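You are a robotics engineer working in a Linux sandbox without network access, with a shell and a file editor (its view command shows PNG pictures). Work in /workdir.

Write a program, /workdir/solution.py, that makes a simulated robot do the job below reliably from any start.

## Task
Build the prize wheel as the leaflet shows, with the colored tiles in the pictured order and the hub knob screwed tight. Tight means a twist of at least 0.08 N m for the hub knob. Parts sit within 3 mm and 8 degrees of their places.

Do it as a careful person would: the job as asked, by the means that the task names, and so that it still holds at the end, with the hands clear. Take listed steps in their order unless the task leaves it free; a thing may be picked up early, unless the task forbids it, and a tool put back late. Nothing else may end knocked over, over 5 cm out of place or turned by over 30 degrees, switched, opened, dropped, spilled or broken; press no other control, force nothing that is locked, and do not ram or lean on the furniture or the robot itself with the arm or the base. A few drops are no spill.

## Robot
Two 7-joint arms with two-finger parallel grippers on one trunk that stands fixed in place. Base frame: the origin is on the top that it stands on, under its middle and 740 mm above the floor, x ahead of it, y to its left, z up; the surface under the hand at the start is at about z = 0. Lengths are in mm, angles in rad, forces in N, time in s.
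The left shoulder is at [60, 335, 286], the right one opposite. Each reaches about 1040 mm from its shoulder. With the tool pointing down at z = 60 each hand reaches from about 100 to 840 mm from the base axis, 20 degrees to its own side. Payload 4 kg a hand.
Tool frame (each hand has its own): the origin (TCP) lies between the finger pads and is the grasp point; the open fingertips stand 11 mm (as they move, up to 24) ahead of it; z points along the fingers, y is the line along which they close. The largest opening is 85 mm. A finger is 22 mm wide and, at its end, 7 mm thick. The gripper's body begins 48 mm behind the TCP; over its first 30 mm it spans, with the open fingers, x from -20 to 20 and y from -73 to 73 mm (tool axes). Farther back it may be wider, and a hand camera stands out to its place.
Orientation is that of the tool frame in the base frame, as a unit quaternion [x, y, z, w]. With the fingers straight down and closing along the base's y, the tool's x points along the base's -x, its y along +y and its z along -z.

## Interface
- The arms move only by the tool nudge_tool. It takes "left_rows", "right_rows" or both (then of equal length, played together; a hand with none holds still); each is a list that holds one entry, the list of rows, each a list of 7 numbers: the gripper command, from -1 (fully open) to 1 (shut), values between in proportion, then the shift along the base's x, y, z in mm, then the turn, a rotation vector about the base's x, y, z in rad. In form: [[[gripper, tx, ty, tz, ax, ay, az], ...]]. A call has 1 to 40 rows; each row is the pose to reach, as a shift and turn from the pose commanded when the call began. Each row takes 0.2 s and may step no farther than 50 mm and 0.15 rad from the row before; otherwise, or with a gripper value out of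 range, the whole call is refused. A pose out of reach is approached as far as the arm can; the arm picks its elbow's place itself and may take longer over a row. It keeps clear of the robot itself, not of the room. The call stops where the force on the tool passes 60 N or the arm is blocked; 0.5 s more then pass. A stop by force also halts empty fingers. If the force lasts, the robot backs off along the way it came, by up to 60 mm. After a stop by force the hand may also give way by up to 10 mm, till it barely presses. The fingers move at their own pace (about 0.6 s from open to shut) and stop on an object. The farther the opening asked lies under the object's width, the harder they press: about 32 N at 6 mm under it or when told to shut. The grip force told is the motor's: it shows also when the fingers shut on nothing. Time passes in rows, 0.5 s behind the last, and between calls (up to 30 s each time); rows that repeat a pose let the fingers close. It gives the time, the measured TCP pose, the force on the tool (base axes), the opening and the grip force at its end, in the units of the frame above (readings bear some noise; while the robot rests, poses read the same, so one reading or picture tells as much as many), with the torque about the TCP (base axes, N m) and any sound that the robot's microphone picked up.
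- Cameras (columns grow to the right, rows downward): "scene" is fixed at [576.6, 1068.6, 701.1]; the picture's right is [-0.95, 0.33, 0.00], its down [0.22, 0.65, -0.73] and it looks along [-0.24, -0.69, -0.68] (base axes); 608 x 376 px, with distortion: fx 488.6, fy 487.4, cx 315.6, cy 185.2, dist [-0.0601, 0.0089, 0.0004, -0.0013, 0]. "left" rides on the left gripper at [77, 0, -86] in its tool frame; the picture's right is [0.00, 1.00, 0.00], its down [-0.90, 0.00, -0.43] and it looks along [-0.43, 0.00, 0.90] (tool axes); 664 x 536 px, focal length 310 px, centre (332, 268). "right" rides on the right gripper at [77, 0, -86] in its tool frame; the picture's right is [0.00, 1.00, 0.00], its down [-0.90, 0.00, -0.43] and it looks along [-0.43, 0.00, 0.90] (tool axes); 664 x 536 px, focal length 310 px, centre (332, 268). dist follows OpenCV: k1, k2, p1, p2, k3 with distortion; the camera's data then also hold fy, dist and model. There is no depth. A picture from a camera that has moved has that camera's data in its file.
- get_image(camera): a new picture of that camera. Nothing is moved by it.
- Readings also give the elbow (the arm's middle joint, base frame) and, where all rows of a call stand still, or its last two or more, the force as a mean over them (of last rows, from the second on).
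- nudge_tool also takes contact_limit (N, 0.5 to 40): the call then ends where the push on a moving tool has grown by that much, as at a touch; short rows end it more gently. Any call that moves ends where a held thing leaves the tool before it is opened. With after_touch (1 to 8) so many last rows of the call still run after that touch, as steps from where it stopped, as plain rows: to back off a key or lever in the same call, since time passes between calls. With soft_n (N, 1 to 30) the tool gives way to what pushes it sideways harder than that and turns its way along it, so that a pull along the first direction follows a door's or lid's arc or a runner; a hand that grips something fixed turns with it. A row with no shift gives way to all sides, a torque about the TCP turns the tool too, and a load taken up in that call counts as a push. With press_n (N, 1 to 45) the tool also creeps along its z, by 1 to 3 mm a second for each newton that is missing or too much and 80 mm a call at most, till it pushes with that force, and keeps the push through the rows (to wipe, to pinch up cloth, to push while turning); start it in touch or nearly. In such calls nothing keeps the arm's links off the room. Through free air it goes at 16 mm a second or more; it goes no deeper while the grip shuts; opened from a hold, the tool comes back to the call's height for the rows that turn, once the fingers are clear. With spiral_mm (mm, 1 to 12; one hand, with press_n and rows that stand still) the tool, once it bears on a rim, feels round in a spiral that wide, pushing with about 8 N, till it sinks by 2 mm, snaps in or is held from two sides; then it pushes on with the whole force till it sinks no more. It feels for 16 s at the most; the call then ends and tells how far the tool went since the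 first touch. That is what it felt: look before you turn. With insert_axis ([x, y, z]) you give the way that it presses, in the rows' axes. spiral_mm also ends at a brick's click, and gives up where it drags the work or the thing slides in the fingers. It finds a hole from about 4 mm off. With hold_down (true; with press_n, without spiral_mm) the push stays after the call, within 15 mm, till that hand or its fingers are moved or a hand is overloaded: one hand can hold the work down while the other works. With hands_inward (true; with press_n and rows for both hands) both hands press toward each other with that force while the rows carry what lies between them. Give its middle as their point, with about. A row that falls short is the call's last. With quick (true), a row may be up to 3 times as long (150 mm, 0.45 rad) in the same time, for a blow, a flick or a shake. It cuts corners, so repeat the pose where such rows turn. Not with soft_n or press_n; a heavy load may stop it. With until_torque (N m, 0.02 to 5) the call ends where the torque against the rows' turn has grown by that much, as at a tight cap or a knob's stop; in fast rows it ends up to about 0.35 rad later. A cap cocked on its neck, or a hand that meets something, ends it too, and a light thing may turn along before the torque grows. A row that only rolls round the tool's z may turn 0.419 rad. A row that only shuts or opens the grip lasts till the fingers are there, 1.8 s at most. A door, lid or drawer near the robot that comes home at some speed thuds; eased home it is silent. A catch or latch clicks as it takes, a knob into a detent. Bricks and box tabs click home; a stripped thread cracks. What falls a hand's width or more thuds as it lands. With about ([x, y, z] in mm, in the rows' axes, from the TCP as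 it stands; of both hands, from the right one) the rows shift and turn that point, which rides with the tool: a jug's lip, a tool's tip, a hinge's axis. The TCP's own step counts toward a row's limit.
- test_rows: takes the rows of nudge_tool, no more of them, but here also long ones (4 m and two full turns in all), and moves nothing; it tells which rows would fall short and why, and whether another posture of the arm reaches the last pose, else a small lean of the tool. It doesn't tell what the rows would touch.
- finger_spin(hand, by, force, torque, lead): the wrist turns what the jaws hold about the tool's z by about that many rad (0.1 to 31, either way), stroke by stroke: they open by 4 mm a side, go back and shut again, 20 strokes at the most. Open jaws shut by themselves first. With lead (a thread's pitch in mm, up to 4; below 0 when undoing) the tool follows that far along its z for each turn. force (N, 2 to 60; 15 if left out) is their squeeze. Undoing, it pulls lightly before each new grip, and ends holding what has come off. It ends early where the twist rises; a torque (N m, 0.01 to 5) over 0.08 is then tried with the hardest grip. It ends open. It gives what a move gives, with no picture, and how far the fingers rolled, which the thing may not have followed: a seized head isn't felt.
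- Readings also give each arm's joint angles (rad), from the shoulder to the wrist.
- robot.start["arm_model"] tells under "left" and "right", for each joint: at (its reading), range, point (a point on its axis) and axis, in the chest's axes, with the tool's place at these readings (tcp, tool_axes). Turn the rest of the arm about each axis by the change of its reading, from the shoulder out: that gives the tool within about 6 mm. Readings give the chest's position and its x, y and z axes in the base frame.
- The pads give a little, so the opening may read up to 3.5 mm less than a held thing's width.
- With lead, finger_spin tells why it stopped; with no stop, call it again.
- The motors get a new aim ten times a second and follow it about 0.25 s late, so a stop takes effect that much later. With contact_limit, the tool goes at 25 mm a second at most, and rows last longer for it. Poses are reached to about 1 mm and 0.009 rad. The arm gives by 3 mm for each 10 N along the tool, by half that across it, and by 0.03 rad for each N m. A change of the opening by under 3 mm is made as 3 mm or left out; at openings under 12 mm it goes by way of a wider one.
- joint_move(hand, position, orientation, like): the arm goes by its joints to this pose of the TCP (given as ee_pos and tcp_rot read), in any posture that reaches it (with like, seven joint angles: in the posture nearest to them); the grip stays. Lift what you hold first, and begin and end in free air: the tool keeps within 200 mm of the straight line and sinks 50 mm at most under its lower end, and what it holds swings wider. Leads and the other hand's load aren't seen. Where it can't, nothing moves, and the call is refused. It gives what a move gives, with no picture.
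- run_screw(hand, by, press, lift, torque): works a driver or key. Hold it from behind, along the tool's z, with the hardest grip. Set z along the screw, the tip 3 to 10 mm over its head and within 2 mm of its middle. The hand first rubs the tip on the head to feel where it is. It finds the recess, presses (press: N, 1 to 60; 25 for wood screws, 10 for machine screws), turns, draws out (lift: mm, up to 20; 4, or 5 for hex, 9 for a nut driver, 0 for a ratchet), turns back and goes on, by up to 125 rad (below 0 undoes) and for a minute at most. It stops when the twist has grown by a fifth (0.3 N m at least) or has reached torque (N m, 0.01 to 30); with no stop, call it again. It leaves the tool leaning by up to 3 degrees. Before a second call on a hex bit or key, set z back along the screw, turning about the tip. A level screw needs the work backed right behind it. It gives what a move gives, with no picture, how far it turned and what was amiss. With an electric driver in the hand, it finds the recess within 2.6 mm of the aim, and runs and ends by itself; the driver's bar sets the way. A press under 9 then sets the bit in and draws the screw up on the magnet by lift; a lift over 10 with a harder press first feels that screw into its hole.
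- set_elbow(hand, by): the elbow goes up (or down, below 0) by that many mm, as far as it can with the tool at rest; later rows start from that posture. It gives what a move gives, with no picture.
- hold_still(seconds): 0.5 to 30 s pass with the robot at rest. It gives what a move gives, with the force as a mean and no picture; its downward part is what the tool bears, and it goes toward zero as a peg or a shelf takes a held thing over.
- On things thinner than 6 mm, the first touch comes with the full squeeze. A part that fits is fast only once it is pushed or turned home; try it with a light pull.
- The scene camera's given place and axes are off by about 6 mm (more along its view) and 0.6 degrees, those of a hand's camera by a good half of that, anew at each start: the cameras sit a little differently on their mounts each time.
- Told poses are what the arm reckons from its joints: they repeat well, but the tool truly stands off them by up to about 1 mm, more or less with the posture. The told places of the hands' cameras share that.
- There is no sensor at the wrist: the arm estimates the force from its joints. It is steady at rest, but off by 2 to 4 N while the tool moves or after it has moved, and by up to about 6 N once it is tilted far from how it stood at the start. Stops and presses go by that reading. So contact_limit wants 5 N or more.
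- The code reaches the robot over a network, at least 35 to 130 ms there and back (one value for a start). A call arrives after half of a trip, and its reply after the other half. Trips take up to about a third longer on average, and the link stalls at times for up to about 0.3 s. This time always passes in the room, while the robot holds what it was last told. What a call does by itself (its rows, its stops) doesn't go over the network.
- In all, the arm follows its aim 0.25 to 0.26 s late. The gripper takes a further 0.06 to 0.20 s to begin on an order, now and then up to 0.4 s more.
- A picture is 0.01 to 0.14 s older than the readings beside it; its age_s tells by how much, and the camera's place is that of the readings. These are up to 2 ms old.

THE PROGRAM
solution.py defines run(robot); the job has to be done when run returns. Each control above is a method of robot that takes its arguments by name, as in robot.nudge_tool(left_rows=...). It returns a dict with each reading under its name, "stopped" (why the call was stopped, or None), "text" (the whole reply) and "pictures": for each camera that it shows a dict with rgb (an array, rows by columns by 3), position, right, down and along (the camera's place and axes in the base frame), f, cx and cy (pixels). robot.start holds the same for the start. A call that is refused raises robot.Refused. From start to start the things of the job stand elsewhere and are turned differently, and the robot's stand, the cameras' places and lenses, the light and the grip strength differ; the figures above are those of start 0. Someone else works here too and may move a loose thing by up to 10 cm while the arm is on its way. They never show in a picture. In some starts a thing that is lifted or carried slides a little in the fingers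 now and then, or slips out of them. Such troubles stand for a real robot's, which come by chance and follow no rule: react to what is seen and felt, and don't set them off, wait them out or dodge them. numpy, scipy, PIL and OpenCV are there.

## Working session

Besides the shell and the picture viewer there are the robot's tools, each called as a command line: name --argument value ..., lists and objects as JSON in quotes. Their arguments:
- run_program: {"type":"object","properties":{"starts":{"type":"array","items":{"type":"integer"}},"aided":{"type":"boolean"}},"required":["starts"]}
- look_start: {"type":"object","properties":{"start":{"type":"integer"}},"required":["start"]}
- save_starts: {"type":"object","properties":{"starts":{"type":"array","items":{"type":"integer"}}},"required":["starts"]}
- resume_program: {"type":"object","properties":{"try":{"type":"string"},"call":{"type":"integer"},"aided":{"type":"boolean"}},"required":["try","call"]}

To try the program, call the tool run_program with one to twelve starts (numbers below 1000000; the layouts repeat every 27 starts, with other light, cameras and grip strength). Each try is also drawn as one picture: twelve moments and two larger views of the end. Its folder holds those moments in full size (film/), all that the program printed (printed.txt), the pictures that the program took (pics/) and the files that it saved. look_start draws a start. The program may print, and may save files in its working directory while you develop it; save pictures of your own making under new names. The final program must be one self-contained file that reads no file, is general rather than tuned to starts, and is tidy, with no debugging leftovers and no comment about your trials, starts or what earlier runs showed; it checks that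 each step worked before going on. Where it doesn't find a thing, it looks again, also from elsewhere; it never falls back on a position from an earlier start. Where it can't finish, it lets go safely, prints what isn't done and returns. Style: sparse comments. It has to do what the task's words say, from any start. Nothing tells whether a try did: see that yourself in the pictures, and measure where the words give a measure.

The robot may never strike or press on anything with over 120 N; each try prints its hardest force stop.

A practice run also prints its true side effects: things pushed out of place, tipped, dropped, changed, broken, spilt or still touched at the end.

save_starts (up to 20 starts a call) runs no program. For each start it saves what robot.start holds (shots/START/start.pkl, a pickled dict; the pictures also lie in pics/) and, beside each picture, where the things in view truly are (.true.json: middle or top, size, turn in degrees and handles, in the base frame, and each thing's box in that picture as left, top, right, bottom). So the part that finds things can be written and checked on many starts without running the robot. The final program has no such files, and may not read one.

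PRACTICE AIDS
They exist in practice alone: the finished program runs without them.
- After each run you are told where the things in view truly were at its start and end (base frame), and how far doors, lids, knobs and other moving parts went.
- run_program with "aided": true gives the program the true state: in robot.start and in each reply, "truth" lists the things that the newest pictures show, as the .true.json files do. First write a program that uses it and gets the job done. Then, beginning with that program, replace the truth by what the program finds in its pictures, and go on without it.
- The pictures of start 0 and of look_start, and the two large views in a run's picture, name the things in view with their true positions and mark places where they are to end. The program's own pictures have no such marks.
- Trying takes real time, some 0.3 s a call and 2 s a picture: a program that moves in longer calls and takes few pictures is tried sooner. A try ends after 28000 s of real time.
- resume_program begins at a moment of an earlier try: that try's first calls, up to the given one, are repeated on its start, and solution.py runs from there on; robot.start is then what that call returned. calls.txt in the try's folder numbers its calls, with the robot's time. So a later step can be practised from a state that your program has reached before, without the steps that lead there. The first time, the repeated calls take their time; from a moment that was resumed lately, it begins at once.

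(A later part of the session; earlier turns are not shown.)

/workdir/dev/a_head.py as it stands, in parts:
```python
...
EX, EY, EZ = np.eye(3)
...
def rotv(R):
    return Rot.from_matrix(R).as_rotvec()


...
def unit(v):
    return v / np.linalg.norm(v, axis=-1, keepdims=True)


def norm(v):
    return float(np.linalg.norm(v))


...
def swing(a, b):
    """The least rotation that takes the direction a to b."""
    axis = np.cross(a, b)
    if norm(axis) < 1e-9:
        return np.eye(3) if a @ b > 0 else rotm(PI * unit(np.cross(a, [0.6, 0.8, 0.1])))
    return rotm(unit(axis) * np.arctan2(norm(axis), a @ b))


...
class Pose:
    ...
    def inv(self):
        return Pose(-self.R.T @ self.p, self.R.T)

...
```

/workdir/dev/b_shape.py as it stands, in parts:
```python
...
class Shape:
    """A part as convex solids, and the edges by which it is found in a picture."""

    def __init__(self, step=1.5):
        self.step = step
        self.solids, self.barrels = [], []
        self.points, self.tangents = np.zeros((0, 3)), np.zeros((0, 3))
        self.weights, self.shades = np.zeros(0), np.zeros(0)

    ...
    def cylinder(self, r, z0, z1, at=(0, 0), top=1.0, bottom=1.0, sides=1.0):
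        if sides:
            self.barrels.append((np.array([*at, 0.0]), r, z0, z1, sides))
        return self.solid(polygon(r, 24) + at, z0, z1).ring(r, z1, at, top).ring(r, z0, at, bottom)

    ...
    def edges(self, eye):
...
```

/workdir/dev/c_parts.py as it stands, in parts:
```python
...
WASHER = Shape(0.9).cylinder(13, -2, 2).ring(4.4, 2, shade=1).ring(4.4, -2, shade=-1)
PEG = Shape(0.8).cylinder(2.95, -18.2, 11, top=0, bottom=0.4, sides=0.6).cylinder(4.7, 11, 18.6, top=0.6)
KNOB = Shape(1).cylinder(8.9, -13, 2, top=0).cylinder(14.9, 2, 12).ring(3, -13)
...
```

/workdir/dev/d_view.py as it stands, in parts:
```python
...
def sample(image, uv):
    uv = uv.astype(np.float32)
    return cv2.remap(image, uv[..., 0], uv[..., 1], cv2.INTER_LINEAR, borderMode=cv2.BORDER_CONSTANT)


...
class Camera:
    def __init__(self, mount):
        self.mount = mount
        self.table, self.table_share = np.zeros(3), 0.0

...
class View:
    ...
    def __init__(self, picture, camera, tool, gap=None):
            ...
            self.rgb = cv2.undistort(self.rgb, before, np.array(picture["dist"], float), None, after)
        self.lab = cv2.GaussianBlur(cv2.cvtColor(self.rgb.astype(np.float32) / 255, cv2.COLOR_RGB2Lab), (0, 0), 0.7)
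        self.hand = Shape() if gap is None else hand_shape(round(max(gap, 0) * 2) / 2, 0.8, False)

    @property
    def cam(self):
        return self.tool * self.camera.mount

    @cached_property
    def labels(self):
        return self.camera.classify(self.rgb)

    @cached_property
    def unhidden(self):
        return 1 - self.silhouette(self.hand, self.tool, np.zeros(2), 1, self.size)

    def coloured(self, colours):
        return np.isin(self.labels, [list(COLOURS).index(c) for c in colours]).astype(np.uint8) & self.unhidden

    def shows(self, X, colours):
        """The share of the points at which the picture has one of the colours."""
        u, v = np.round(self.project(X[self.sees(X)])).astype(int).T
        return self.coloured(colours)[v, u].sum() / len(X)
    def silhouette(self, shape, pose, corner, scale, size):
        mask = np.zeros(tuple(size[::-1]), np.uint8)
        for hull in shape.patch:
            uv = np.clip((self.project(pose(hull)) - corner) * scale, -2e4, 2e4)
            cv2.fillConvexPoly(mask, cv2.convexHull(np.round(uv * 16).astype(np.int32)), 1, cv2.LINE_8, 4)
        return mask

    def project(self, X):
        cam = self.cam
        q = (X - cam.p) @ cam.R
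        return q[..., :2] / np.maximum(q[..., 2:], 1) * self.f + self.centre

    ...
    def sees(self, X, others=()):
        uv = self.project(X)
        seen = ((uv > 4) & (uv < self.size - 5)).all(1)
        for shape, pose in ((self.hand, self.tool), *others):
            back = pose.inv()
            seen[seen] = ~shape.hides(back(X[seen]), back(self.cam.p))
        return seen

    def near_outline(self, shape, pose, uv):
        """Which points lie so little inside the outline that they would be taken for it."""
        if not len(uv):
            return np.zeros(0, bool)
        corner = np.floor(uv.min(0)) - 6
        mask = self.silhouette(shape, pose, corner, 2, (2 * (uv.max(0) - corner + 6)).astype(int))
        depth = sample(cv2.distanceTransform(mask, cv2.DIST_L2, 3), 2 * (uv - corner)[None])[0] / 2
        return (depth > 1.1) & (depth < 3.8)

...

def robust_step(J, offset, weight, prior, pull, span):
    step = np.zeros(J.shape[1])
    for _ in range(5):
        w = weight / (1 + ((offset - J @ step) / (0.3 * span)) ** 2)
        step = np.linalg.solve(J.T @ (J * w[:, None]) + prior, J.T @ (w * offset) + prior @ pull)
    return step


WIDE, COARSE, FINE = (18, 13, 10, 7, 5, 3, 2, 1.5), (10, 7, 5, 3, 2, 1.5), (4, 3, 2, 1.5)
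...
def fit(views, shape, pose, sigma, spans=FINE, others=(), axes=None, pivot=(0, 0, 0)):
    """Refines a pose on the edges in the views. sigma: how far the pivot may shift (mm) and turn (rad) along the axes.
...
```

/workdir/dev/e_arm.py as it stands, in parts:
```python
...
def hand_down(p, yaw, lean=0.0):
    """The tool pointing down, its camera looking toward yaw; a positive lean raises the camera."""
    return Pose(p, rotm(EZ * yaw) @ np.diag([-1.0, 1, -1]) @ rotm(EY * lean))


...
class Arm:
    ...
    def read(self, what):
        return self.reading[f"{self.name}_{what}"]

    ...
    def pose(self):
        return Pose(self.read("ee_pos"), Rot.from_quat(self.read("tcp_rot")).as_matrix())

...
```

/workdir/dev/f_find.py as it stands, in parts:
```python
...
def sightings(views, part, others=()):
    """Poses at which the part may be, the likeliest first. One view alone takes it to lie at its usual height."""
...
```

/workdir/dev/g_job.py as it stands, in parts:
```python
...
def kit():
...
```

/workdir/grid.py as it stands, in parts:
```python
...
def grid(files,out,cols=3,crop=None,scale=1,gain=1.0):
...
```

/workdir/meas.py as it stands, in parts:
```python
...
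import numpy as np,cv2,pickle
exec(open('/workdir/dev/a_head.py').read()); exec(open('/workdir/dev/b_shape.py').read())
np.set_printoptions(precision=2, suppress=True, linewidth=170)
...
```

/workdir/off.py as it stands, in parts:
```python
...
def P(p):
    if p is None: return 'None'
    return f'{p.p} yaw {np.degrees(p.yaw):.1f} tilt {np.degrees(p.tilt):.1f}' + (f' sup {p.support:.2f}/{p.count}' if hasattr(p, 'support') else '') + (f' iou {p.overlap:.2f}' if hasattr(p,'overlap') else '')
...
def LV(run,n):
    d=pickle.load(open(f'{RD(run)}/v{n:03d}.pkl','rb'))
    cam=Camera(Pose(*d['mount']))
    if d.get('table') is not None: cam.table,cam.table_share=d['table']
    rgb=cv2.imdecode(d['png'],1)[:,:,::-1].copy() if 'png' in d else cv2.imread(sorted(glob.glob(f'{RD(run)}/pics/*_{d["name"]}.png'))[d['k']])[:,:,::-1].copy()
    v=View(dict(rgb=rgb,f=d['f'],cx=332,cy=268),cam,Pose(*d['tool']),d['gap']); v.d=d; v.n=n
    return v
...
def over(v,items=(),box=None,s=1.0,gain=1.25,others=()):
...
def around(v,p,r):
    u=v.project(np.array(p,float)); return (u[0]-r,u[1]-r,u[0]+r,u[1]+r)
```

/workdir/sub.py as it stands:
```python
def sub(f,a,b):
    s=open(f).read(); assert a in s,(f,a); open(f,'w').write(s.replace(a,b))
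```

```bash
cd /workdir && grep -v -e "confirm" -e CHECKP -e "plan peg" runs/028_start0/log.txt | cut -c1-200 | head -150
```

```text
[338 v3] taken peg [328.37 505.66  25.83] yaw 44.8 tilt 0.2 sup 0.64/55 [-0.07  0.07 -0.16]
[343 v4] held peg 0.48 0.75 [-5.57 -0.26 -2.21] [  0.18 -23.21  -0.04]
[345 v4]     left nudge_tool {} F [-1.2, -0.9, -0.5] gap 9.60 ['left hand out of reach, approached as far as the arm can: row 3 (row 3: joint 4 at its end (1 is at the shoulder); short by 3.0 mm and 0
[345 v5] held peg 0.71 0.88 [ 1.37 -0.05  1.01] [0.07 6.27 0.01]
[346 v5]     left nudge_tool {} F [-0.2, -1.0, -1.5] gap 9.60 ['left hand out of reach, approached as far as the arm can: row 2 (row 2: joint 4 at its end (1 is at the shoulder); short by 8.0 mm and 0
[348 v5]     left nudge_tool {'contact_limit': 5} F [0.4, -1.8, -0.1] gap 9.60 ['left hand out of reach, approached as far as the arm can: row 4 (row 4: joint 4 at its end (1 is at the shoulder); shor
[348 v5] touch peg [ 5.25 -0.38 23.19] [0.4, -1.8, -0.1]
[348 v6] held peg 0.80 0.82 [ 0.88 -0.03  0.14] [0.03 3.7  0.01]
[348 v6] in peg True [ 0.64 -1.19 22.95] yaw 0.3 tilt 6.8
[349 v7] held peg 0.82 0.84 [ 0.3  -0.07 -0.01] [0.09 1.24 0.02]
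[350 v7]     left nudge_tool {} F [0.5, -1.0, 0.3] gap 9.60 ['left hand out of reach, approached as far as the arm can: row 1 (row 1: joint 4 at its end (1 is at the shoulder); short by 5.0 mm and 0.0
[350 v8] held peg 0.76 0.82 [ 0.24 -0.04  0.06] [0.06 1.   0.01]
[352 v8]     left nudge_tool {} F [-0.5, -1.5, -0.1] gap 9.60 ['left hand out of reach, approached as far as the arm can: row 1 (row 1: joint 4 at its end (1 is at the shoulder); short by 4.0 mm and 0
[353 v8]     left nudge_tool {'contact_limit': 5} F [0.0, 0.0, -1.0] gap 9.60 ['left hand out of reach, approached as far as the arm can: row 3 (row 3: joint 4 at its end (1 is at the shoulder); short
[353 v8] touch peg [ 6.72 -1.54 25.49] [0.0, 0.0, -1.0]
[353 v9] held peg 0.87 0.87 [ 0.27 -0.04 -0.19] [0.07 0.99 0.01]
[353 v9] in peg True [ 1.84 -3.23 25.16] yaw 0.2 tilt 5.9
[354 v10] held peg 0.84 0.87 [0.6  0.01 0.04] [0.02 2.48 0.  ]
[355 v10]     left nudge_tool {} F [-1.5, -1.3, -1.5] gap 9.60 ['left hand out of reach, approached as far as the arm can: row 1 (row 1: joint 4 at its end (1 is at the shoulder); short by 3.0 mm and 
[355 v11] held peg 0.84 0.88 [1.38 0.01 0.22] [0.02 5.81 0.01]
[356 v11]     left nudge_tool {} F [-1.5, -1.2, -1.4] gap 9.60 ['left hand out of reach, approached as far as the arm can: row 1 (row 1: joint 4 at its end (1 is at the shoulder); short by 4.0 mm and 
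[358 v11]     left nudge_tool {'contact_limit': 5} F [-1.5, -0.3, -1.2] gap 9.60 ['left hand out of reach, approached as far as the arm can: row 3 (row 3: joint 4 at its end (1 is at the shoulder); sh
[358 v11] touch peg [10.17 -1.71 27.08] [-1.5, -0.3, -1.2]
[358 v12] held peg 0.85 0.88 [ 0.78 -0.1   0.1 ] [0.11 3.22 0.02]
[358 v12] in peg True [ 3.25 -4.93 26.49] yaw 0.2 tilt 5.4
[359 v13] held peg 0.81 0.84 [ 0.75 -0.07  0.12] [0.07 3.12 0.01]
[360 v13]     left nudge_tool {} F [-1.1, -1.4, -1.8] gap 9.60 ['left hand out of reach, approached as far as the arm can: row 1 (row 1: joint 4 at its end (1 is at the shoulder); short by 6.0 mm and 
[360 v14] held peg 0.79 0.80 [ 0.62 -0.04  0.11] [0.03 2.6  0.01]
[361 v14]     left nudge_tool {} F [-1.2, -0.6, -2.0] gap 9.60 ['left hand out of reach, approached as far as the arm can: row 1 (row 1: joint 4 at its end (1 is at the shoulder); short by 4.0 mm and 
[362 v14]     left nudge_tool {'contact_limit': 5} F [-2.1, -0.2, -2.2] gap 9.60 ['left hand out of reach, approached as far as the arm can: row 3 (row 3: joint 4 at its end (1 is at the shoulder); sh
[362 v14] touch peg [ 9.68 -2.73 27.06] [-2.1, -0.2, -2.2]
[362 v15] held peg 0.65 0.83 [ 0.88 -0.14  0.03] [0.2  3.55 0.04]
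[362 v15] in peg True [ 5.6  -6.84 26.71] yaw 0.1 tilt 2.0
[364 v16] held peg 0.74 0.79 [-0.66 -0.01 -0.25] [ 0.14 -2.78  0.03]
[365 v16]     left nudge_tool {} F [-0.7, 0.4, -1.4] gap 9.60 ['left hand out of reach, approached as far as the arm can: row 1 (row 1: joint 4 at its end (1 is at the shoulder); short by 3.0 mm and 0
[365 v17] held peg 0.77 0.79 [0.47 0.01 0.31] [0.08 2.13 0.02]
[366 v17]     left nudge_tool {} F [-1.1, 0.0, -1.0] gap 9.60 ['left hand out of reach, approached as far as the arm can: row 1 (row 1: joint 4 at its end (1 is at the shoulder); short by 4.0 mm and 0
[368 v17]     left nudge_tool {'contact_limit': 5} F [-0.6, -1.6, -0.7] gap 9.60 ['left hand out of reach, approached as far as the arm can: row 4 (row 4: joint 4 at its end (1 is at the shoulder); sh
[368 v17] touch peg [12.35 -2.52 24.46] [-0.6, -1.6, -0.7]
[368 v18] held peg 0.75 0.76 [0.36 0.03 0.1 ] [0.05 1.55 0.01]
[368 v18] in peg True [ 5.27 -6.96 24.46] yaw 0.2 tilt 1.9
[369 v19] held peg 0.83 0.79 [ 0.53 -0.02  0.28] [0.08 2.4  0.02]
[370 v19]     left nudge_tool {} F [-0.1, -2.2, -1.4] gap 9.60 ['left hand out of reach, approached as far as the arm can: row 1 (row 1: joint 4 at its end (1 is at the shoulder); short by 5.0 mm and 
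[370 v20] held peg 0.84 0.81 [0.5  0.   0.16] [0.06 2.19 0.01]
[372 v20]     left nudge_tool {} F [-0.3, -2.8, -0.3] gap 9.60 ['left hand out of reach, approached as far as the arm can: row 2 (row 2: joint 4 at its end (1 is at the shoulder); short by 9.0 mm and 
[373 v20]     left nudge_tool {'contact_limit': 5} F [-0.2, -2.9, 0.6] gap 9.60 ['left hand out of reach, approached as far as the arm can: row 4 (row 4: joint 4 at its end (1 is at the shoulder); sho
[373 v20] touch peg [ 7.92 -3.6  22.93] [-0.2, -2.9, 0.6]
[373 v21] held peg 0.71 0.74 [-0.29  0.03 -0.23] [ 0.1  -1.34  0.01]
[373 v21] in peg True [ 5.87 -7.75 22.88] yaw 0.1 tilt 1.9
[374 v21] TROUBLE the peg does not go in
[384 v24] held peg 0.82 0.83 [0.41 0.31 0.58] [-0.18  2.22 -0.04]
[385 v25] held peg 0.78 0.80 [-0.92  0.35 -0.32] [-0.14 -4.23 -0.03]
[389 v25] touch peg [0.45 0.3  8.6 ] [-0.2, 1.4, -0.4]
[389 v26] held peg 0.72 0.75 [-1.6   0.21 -0.78] [-0.03 -7.59 -0.01]
[389 v26] in peg True [ 0.21 -0.2   8.29] yaw 0.1 tilt 0.4
[390 v27] held peg 0.85 0.89 [-0.14  0.28  0.24] [-0.17 -0.33 -0.04]
[392 v28] held peg 0.74 0.83 [-0.44  0.38  0.34] [-0.27 -1.48 -0.06]
[396 v28] touch peg [1.08 0.41 8.85] [0.2, -0.5, 0.4]
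[396 v29] held peg 0.79 0.80 [0.   0.23 0.39] [-0.13  0.36 -0.03]
[396 v29] in peg True [-0.26 -0.35  8.81] yaw -0.0 tilt 0.2
[397 v30] held peg 0.84 0.79 [2.67 0.38 1.08] [-0.23 11.81 -0.05]
[398 v31] held peg 0.81 0.84 [-0.23  0.29  0.24] [-0.16 -0.67 -0.04]
[402 v31] touch peg [ 0.05 -0.39  9.02] [-0.7, -1.0, 0.8]
[402 v32] held peg 0.79 0.84 [-0.64  0.24  0.1 ] [-0.13 -2.45 -0.03]
[402 v32] in peg True [-1.64  0.93  9.19] yaw -0.2 tilt 0.0
[404 v33] held peg 0.82 0.85 [-0.19  0.31  0.17] [-0.21 -0.58 -0.05]
[405 v34] held peg 0.76 0.77 [-0.21  0.26  0.34] [-0.15 -0.48 -0.04]
[408 v34] touch peg [-0.24 -0.05  8.35] [-1.7, -1.0, 2.3]
[408 v35] held peg 0.77 0.76 [-2.28  0.12 -1.65] [  0.01 -10.98  -0.  ]
[408 v35] in peg True [1.1  0.26 8.38] yaw -0.1 tilt 0.0
[410 v36] held peg 0.85 0.85 [-0.05  0.28  0.32] [-0.17  0.1  -0.04]
[412 v37] held peg 0.74 0.76 [0.19 0.3  0.5 ] [-0.16  1.26 -0.04]
[415 v37] touch peg [ 0.96 -0.04  8.87] [-2.8, 0.2, 1.4]
[415 v38] held peg 0.81 0.80 [-0.35  0.22  0.2 ] [-0.11 -1.2  -0.03]
[415 v38] in peg True [-2.45  0.77  8.57] yaw 0.1 tilt 0.0
[417 v39] held peg 0.80 0.79 [0.63 0.3  0.54] [-0.18  3.04 -0.04]
[418 v40] held peg 0.76 0.82 [-1.51  0.24 -0.39] [-0.06 -6.71 -0.01]
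[422 v40] touch peg [-0.17  0.07  9.57] [-0.1, -1.2, -0.1]
[422 v41] held peg 0.63 0.65 [-2.5   0.11 -1.56] [ -0.02 -11.72  -0.01]
[422 v41] in peg True [ 2.06 -0.73  9.51] yaw 0.1 tilt 0.0
[423 v41] TROUBLE the peg does not go in
[428 v42] held peg 0.87 0.88 [-0.57  0.16  0.09] [-0.03 -2.1  -0.01]
[443 v46] recognise peg True [513.36 511.77   1.86] yaw -164.2 tilt 78.2
[452 v48] TROUBLE something is in the way of the peg
[458 v50] recognise peg True [512.29 511.67   3.94] yaw -141.3 tilt 91.0
[470 v53] taken peg [513.22 511.57   2.96] yaw -141.4 tilt 91.2 sup 0.61/109 [0.51 0.04 0.81]
[475 v54] held peg 0.59 0.67 [-3.34 -0.22  7.23] [  0.15 -39.8   -0.02]
[486 v56] recognise peg True [507.22 510.91   1.94] yaw -147.6 tilt 76.9
[494 v58] TROUBLE something is in the way of the peg
[500 v60] recognise peg True [507.21 510.72   2.27] yaw -139.0 tilt 82.5
[509 v62] TROUBLE something is in the way of the peg
[515 v64] recognise peg True [507.68 510.65   0.98] yaw -139.0 tilt 82.2
[515 v64] TROUBLE the peg can't be taken up
[526 v66] recognise peg True [507.72 510.4    0.79] yaw -139.1 tilt 82.0
[526 v66] TROUBLE the peg can't be taken up
[538 v68] recognise peg True [506.64 510.62   4.41] yaw -124.2 tilt 89.4
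[546 v70] TROUBLE something is in the way of the peg
[552 v72] recognise peg True [507.26 510.85   2.69] yaw -138.6 tilt 82.4
[561 v75] taken peg [505.82 509.69   2.2 ] yaw -135.9 tilt 83.1 sup 0.44/111 [ 0.1  -0.27  1.28]
[567 v76] held peg 0.63 0.81 [-2.39  0.61  3.42] [ -0.17 -17.22   0.26]
[570 v77] held peg 0.84 0.83 [ 0.19  0.02 -0.12] [-0.08  0.91  0.06]
[575 v77] touch peg [0.27 0.07 0.36] [-2.1, -2.1, 2.4]
[576 v77] press peg [-0.23 -0.03 -1.14] [-1.9, -2.9, 7.0]
[576 v78] held peg 0.90 0.91 [-0.03 -0.27 -0.35] [ 0.12  0.76 -0.09]
[576 v78] in peg True [ 0.25  0.33 -1.14] yaw -0.1 tilt 0.0
[583 v80] inspect peg 0.24 [1.33 0.23 0.24] 0.14
[583 v80] TROUBLE something is in the way of the peg
```

```bash
cd /workdir && cat > t1.py <<'E'
from off import *
ims=[]
for n in [3,4,5,22,26,29,35,41,47,48,53,54,75,76,77,78,79,80]:
    v=LV('028',n)
    if v.d['held'] or n in (3,53,75): u=np.array([332,340]); b=(u[0]-50,u[1]-70,u[0]+50,u[1]+70)
    else:
        p=[t for t in v.d['things'] if t[0]=='peg'][0][1]; u=v.project(p); b=(u[0]-50,u[1]-70,u[0]+50,u[1]+70)
    ims.append(over(v,[],b,2.1,1.5))
grid(ims,'v/a.png',6)
E
python3 t1.py; grep -e "plan peg" -e "confirm peg" runs/028_start0/log.txt | cut -c1-130 | head -20
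```

```text
[0 v0] plan peg 2.60 [ 0.    0.   31.29] yaw -30.0 tilt 180.0 9.60
[333 v1] confirm peg [328.26 505.81  25.92] yaw 44.9 tilt 0.1 sup 0.72/57 0.56
[335 v2] confirm peg [328.4  505.77  25.82] yaw 44.9 tilt 0.1 sup 0.78/116 0.69
[443 v46] plan peg 18.09 [17.18 -9.92 23.47] yaw -30.0 tilt 130.0 9.60
[448 v47] confirm peg [512.33 511.79   1.77] yaw -162.9 tilt 78.5 sup 0.55/146 0.52
[450 v48] confirm peg [512.46 511.48  -1.07] yaw -161.9 tilt 78.7 sup 0.56/297 0.59
[458 v50] plan peg 19.79 [ 18.44 -10.64  14.  ] yaw -30.0 tilt 90.0 9.60
[465 v51] confirm peg [512.42 511.29   2.52] yaw -141.5 tilt 91.1 sup 0.62/149 0.62
[466 v52] confirm peg [512.72 511.29   2.93] yaw -141.5 tilt 91.1 sup 0.60/298 0.64
[486 v56] plan peg 16.88 [17.18 -9.92 23.47] yaw -30.0 tilt 130.0 9.60
[490 v57] confirm peg [506.88 509.91   0.09] yaw -146.5 tilt 77.1 sup 0.46/144 0.46
[492 v58] confirm peg [507.72 509.84  -5.78] yaw -144.5 tilt 77.3 sup 0.54/293 0.59
[500 v60] plan peg 20.78 [ 18.35 -10.59  19.88] yaw -30.0 tilt 120.0 9.60
[504 v61] confirm peg [507.26 511.69   1.25] yaw -139.7 tilt 82.5 sup 0.59/154 0.60
[506 v62] confirm peg [507.32 511.37  -1.4 ] yaw -139.9 tilt 82.8 sup 0.52/300 0.48
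[538 v68] plan peg 20.53 [ 18.35 -10.59  19.88] yaw -30.0 tilt 120.0 9.60
[542 v69] confirm peg [506.09 510.54   1.05] yaw -124.4 tilt 89.4 sup 0.55/148 0.54
[543 v70] confirm peg [506.23 510.47  -0.94] yaw -124.4 tilt 89.4 sup 0.59/297 0.59
[552 v72] plan peg 19.07 [ 17.83 -10.3   21.7 ] yaw -30.0 tilt 125.0 9.60
[556 v73] confirm peg [506.28 510.36   3.18] yaw -137.6 tilt 82.6 sup 0.64/157 0.63
```

View /workdir/v/a.png

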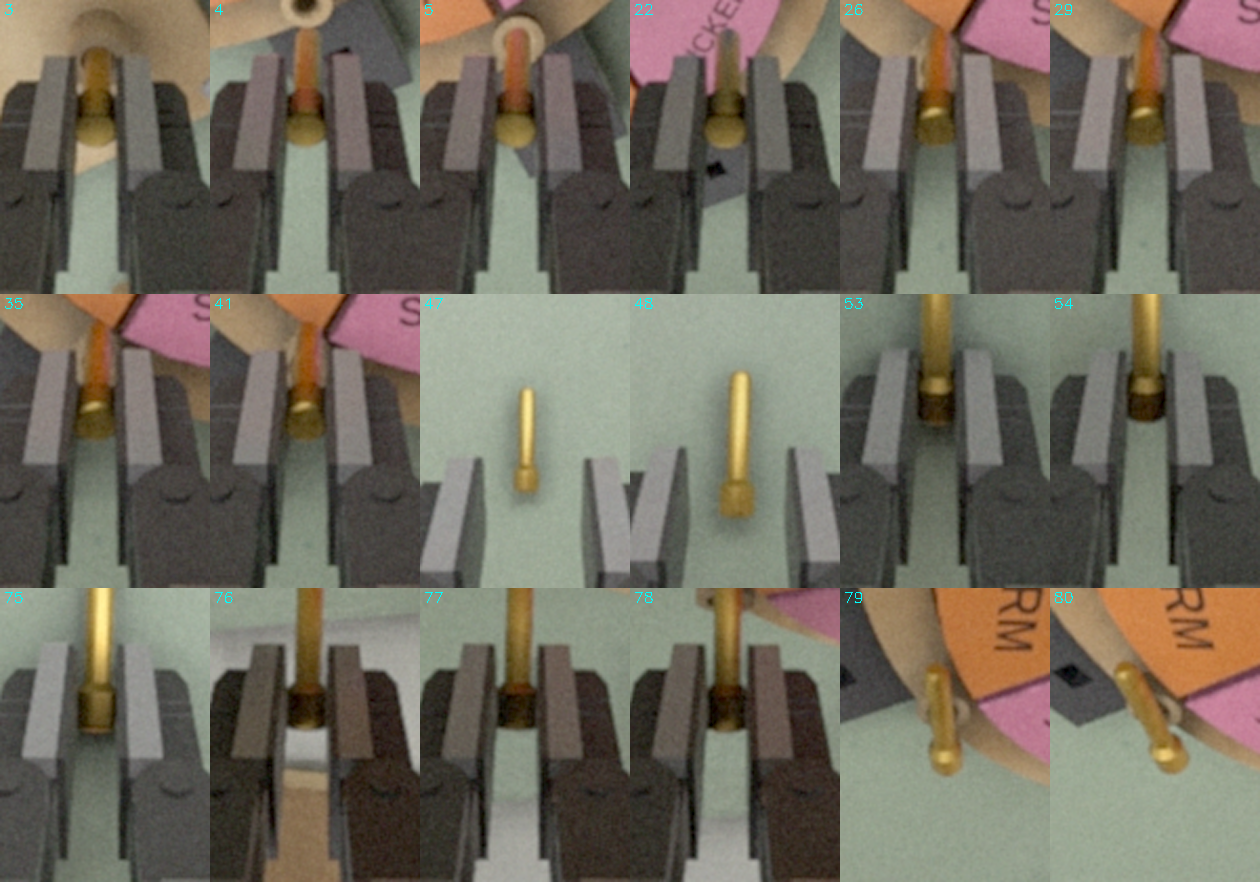

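```bash
cd /workdir && cat > t1.py <<'E'
from off import *
ims=[]
peg=kit()[4][0]
for ns in [(45,46,47,48),(49,50,51,52),(55,56,57,58)]:
    vs=[LV('028',n) for n in ns]
    f=sightings(vs[:2],peg)[0]
    ax=unit(f.axis*[1,1,0])*np.cos(0.06)+EZ*np.sin(0.06)
    p=Pose([*f.p[:2],4.0],swing(f.axis,ax)@f.R)
    g=fit(vs,PEG,p,[3,3,0,0,0,0.2],COARSE); h=fit(vs,PEG,g,[3,3,3,0,0,0.2],FINE)
    print(P(f),'|',P(g),'|',P(h))
    for v in vs[1::2]:
        b=around(v,g.p,52); b=(b[0]+25,b[1],b[2]-25,b[3])
        ims+=[over(v,[(PEG,g)],b,4,1.2)]
grid(ims,'v/a.png',6)
E
python3 t1.py
```

```text
[513.36 511.77   1.86] yaw -44.8 tilt 78.2 sup 0.56/301 iou 0.84 | [513.35 512.89   4.  ] yaw -24.6 tilt 86.6 sup 0.54/601 | [513.34 512.92   4.36] yaw -24.6 tilt 86.6 sup 0.55/599
[512.29 511.67   3.94] yaw 173.2 tilt 91.0 sup 0.57/295 iou 0.83 | [512.41 511.64   4.  ] yaw -70.5 tilt 86.6 sup 0.53/591 | [512.52 511.54   3.59] yaw -70.6 tilt 86.6 sup 0.53/592
[507.22 510.91   1.94] yaw -51.6 tilt 76.9 sup 0.51/306 iou 0.81 | [506.24 510.65   4.  ] yaw -78.8 tilt 86.6 sup 0.57/592 | [506.19 510.69   4.53] yaw -78.7 tilt 86.6 sup 0.55/590
```

View /workdir/v/a.png

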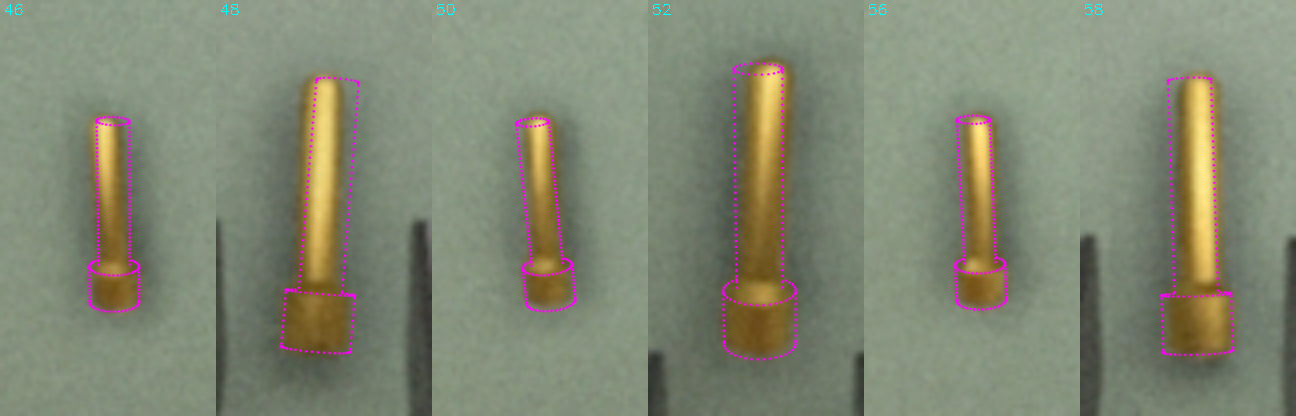

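```bash
cd /workdir && python3 - <<'E'
from sub import sub
f='dev/d_view.py'
s=open(f).read()
i=s.index('    def near_outline(self'); j=s.index('def robust_step')
s=s[:i]+'''    def depths(self, shape, pose, uv):
        """How many pixels inside the shape's outline the points lie."""
        corner = np.floor(uv.min((0, 1))) - 6
        mask = self.silhouette(shape, pose, corner, 2, (2 * (uv.max((0, 1)) - corner + 6)).astype(int))
        return sample(cv2.distanceTransform(mask, cv2.DIST_L2, 3), 2 * (uv - corner)) / 2

    def match(self, shape, pose, span, others=()):
        """Edge points of a part, the gradients of their picture offsets, these offsets and their weights."""
        cam = self.cam
        P, T, W, shades = shape.edges(pose.inv()(cam.p))
        seen = self.sees(pose(P), others)
        X, T, W, shades = pose(P[seen]), T[seen] @ pose.R.T, W[seen], shades[seen]
        if not len(X):
            return X, X, W, W, W
        uv = self.project(X)
        along = unit(self.project(X + 0.05 * T) - uv + 1e-12)
        normal = np.c_[-along[:, 1], along[:, 0]]
        left, depth, right = self.depths(shape, pose, np.array([uv - 2 * normal, uv, uv + 2 * normal]))
        if shape.brass:  # it mirrors what is around it, but always yellower
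            image, shades, W = self.blueness, np.sign(left - right), W * (depth < 1.1)
        else:  # edges just inside the outline would be taken for it
            image, W = self.lab, W * ((shades != 0) | (depth < 1.1) | (depth > 3.8))
        offset, contrast = nearest_edges(image, uv, normal, shades, span)
        q = (X - cam.p) @ cam.R
        gradient = np.c_[normal, -(normal * q[:, :2]).sum(1) / q[:, 2]] * self.f / q[:, 2:] @ cam.R.T
        return tuple(a[W > 0] for a in (X, gradient, offset, W * np.clip((contrast - 0.8) / 3, 0, 1), W))


def nearest_edges(image, uv, normal, shades, span):
    """Offset along each normal to the best edge in the image, and that edge's contrast."""
    t = np.arange(-span - 1, span + 1.01, 0.5)
    along = np.c_[-normal[:, 1], normal[:, 0]]
    profile = sum(sample(image, (uv + s * along)[:, None] + t[None, :, None] * normal[:, None]) for s in (-1, 0, 1)) / 3
    rise = np.atleast_3d(profile[:, 3:] - profile[:, :-3]) / 1.5
    slope = np.where(shades[:, None], np.maximum(rise[..., 0] * shades[:, None], 0), np.linalg.norm(rise, axis=2))
    t = t[1:-2] + 0.25
    mid = slope[:, 1:-1]
    peak = (mid >= slope[:, :-2]) & (mid > slope[:, 2:])
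    score = np.where(peak, np.minimum(mid, 12) * np.exp(-0.5 * (t[1:-1] / (0.7 * span)) ** 2), 0)
    k, i = score.argmax(1) + 1, np.arange(len(uv))
    a, b, c = slope[i, k - 1], slope[i, k], slope[i, k + 1]
    offset = t[k] + 0.25 * (a - c) / np.minimum(a - 2 * b + c, -1e-6)
    found = score.max(1) > 0
    return np.where(found, offset, span), np.where(found, b, 0)


'''+s[j:]
open(f,'w').write(s)
sub(f,'''    @cached_property
    def unhidden(self):''','''    @cached_property
    def blueness(self):
        red, green, blue = cv2.split(cv2.GaussianBlur(self.rgb.astype(np.float32), (0, 0), 0.7) + 12)
        return 30 * np.log(2 * blue / (red + green))

    @cached_property
    def unhidden(self):''')
f='dev/b_shape.py'
sub(f,'''    def __init__(self, step=1.5):
        self.step = step
''','''    def __init__(self, step=1.5, brass=False):
        self.step, self.brass = step, brass
''')
sub('dev/c_parts.py','PEG = Shape(0.8).cylinder(2.95, -18.2, 11, top=0, bottom=0.4, sides=0.6).cylinder(4.7, 11, 18.6, top=0.6)',
'PEG = Shape(0.8, brass=True).cylinder(2.9, -18.3, 11, top=0).cylinder(4.7, 11, 18.6)')
E
cat > t1.py <<'E'
from off import *
ims=[]
peg=kit()[4][0]
for ns in [(45,46,47,48),(49,50,51,52),(55,56,57,58)]:
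    vs=[LV('028',n) for n in ns]
    f=sightings(vs[:2],peg)[0]
    ax=unit(f.axis*[1,1,0])*np.cos(0.06)+EZ*np.sin(0.06)
    p=Pose([*f.p[:2],4.0],swing(f.axis,ax)@f.R)
    g=fit(vs,PEG,p,[3,3,0,0,0,0.2],COARSE); h=fit(vs,PEG,g,[3,3,3,0.1,0.1,0.2],FINE)
    print(P(f),'|',P(g),'|',P(h))
    for v in vs[3:]:
        b=around(v,g.p,52); b=(b[0]+25,b[1],b[2]-25,b[3])
        ims+=[over(v,[(PEG,g)],b,4,1.2)]
        v.rgb=np.dstack([np.clip(v.blueness*5+200,0,255).astype(np.uint8)]*3); ims+=[over(v,[],b,4,1)]
for run,n in [('026',4),('026',5),('026',7),('028',4),('025',33),('025',38)]:
    v=LV(run,n); p=v.tool*Pose([0,0,31.29],hand_down([0,0,0],0).R).inv()
    b=around(v,p.p,52); b=(b[0]+25,b[1],b[2]-25,b[3])
    v.rgb=np.dstack([np.clip(v.blueness*5+200,0,255).astype(np.uint8)]*3); ims+=[over(v,[],b,4,1)]
grid(ims,'v/a.png',6)
for run,ns in [('026',[4,5,6,7,9,10,12,13,14,15,17,18,38,39,40,41,44,45]),('028',[4,5,7,8,24,25,27,28,30,31]),('025',[23,24,28,29,33,34,38,39,43,44,48,49])]:
  for n in ns:
    v=LV(run,n); p=v.tool*Pose([0,0,31.29],hand_down([0,0,0],0).R).inv()
    same=fit([v],PEG,p,[0.2,0.2,0.4,0.003,0.003,0.003],(2,1.5),axes=v.tool.R,pivot=(0,0,14))
    r=[fit([v],PEG,p,[0.2,0.2,2,0.005,0.1,0],sp,axes=v.tool.R,pivot=(0,0,14)) for sp in (FINE,COARSE)]
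    print(run,n,f'{same.support:.2f}',*[f'| {g.support:.2f} z{(g((0,0,14))-p((0,0,14)))[2]:.1f} t{np.degrees(rotv(g.R@p.R.T)@v.tool.R[:,1]):.1f}' for g in r])
E
python3 t1.py
```

```text
[513.01 512.25   2.58] yaw 95.1 tilt 92.6 sup 0.71/289 iou 0.89 | [512.53 512.5    4.  ] yaw -33.9 tilt 86.6 sup 0.70/593 | [512.65 512.42   2.92] yaw 63.8 tilt 90.8 sup 0.71/585
[512.66 512.14   2.71] yaw 128.3 tilt 93.4 sup 0.69/288 iou 0.88 | [512.24 512.35   4.  ] yaw -61.2 tilt 86.6 sup 0.64/577 | [512.75 511.92   2.68] yaw 129.9 tilt 92.7 sup 0.67/571
[506.56 511.24   2.88] yaw 119.6 tilt 92.6 sup 0.77/287 iou 0.88 | [506.47 511.54   4.  ] yaw -15.3 tilt 86.6 sup 0.69/589 | [506.56 511.46   2.99] yaw 115.1 tilt 92.1 sup 0.74/588
026 4 0.48 | 0.55 z0.2 t-2.8 | 0.54 z0.2 t-3.0
026 5 0.58 | 0.60 z0.2 t0.6 | 0.60 z0.2 t0.6
026 6 0.53 | 0.57 z0.4 t0.7 | 0.56 z0.4 t0.7
026 7 0.56 | 0.59 z0.2 t0.5 | 0.58 z0.2 t0.5
026 9 0.45 | 0.39 z0.2 t-2.9 | 0.41 z0.2 t-2.9
026 10 0.52 | 0.60 z0.3 t1.1 | 0.59 z0.3 t1.1
026 12 0.52 | 0.56 z0.3 t-3.3 | 0.55 z0.3 t-3.3
026 13 0.46 | 0.40 z0.3 t0.1 | 0.41 z0.3 t0.1
026 14 0.33 | 0.45 z0.1 t-0.2 | 0.40 z0.4 t-7.5
026 15 0.61 | 0.60 z0.5 t-0.3 | 0.60 z0.5 t-0.3
026 17 0.30 | 0.37 z0.3 t-3.8 | 0.39 z0.3 t-3.9
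026 18 0.52 | 0.57 z0.8 t0.8 | 0.55 z0.8 t0.8
026 38 0.45 | 0.53 z1.5 t1.3 | 0.52 z1.5 t1.3
026 39 0.21 | 0.35 z1.5 t2.3 | 0.34 z1.5 t2.3
026 40 0.25 | 0.38 z1.6 t-0.0 | 0.33 z1.4 t5.2
026 41 0.29 | 0.41 z1.7 t-3.4 | 0.30 z1.5 t3.9
026 44 0.00 | 0.09 z1.8 t-0.2 | 0.09 z1.8 t-0.1
026 45 0.02 | 0.08 z1.8 t1.1 | 0.07 z1.7 t10.6
028 4 0.48 | 0.61 z-0.1 t-2.4 | 0.62 z-0.1 t-2.4
028 5 0.59 | 0.71 z0.4 t-1.8 | 0.70 z0.5 t-1.7
028 7 0.60 | 0.66 z0.5 t-1.2 | 0.59 z0.3 t5.5
028 8 0.64 | 0.62 z0.6 t3.6 | 0.62 z0.6 t3.6
028 24 0.13 | 0.34 z-0.2 t-3.1 | 0.39 z0.1 t-9.7
028 25 0.14 | 0.49 z0.2 t-2.8 | 0.44 z0.3 t-8.2
028 27 0.14 | 0.35 z0.1 t-2.6 | 0.31 z0.1 t-2.6
028 28 0.13 | 0.53 z-0.2 t-2.8 | 0.37 z-0.1 t-6.8
028 30 0.13 | 0.43 z0.1 t-2.8 | 0.39 z0.3 t-8.9
028 31 0.14 | 0.24 z-0.0 t-2.8 | 0.21 z-0.1 t-3.0
025 23 0.52 | 0.53 z0.0 t-2.1 | 0.54 z0.0 t-2.1
025 24 0.51 | 0.54 z0.1 t0.5 | 0.55 z0.1 t0.5
025 28 0.47 | 0.52 z-0.5 t-2.2 | 0.45 z-0.1 t-13.2
025 29 0.19 | 0.50 z-0.6 t1.4 | 0.49 z-0.6 t1.4
025 33 0.47 | 0.53 z0.3 t-2.9 | 0.50 z0.5 t-8.0
025 34 0.40 | 0.45 z0.3 t0.9 | 0.45 z0.3 t0.9
025 38 0.27 | 0.42 z-0.0 t-9.0 | 0.49 z0.2 t-12.0
025 39 0.19 | 0.31 z-0.5 t2.2 | 0.31 z-0.3 t0.7
025 43 0.38 | 0.48 z-1.1 t-3.0 | 0.48 z-0.7 t-10.3
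025 44 0.22 | 0.28 z-1.1 t-1.5 | 0.36 z-0.9 t-7.9
025 48 0.20 | 0.17 z0.6 t-0.1 | 0.18 z0.6 t-0.0
025 49 0.14 | 0.56 z0.7 t2.0 | 0.57 z0.7 t2.0
```

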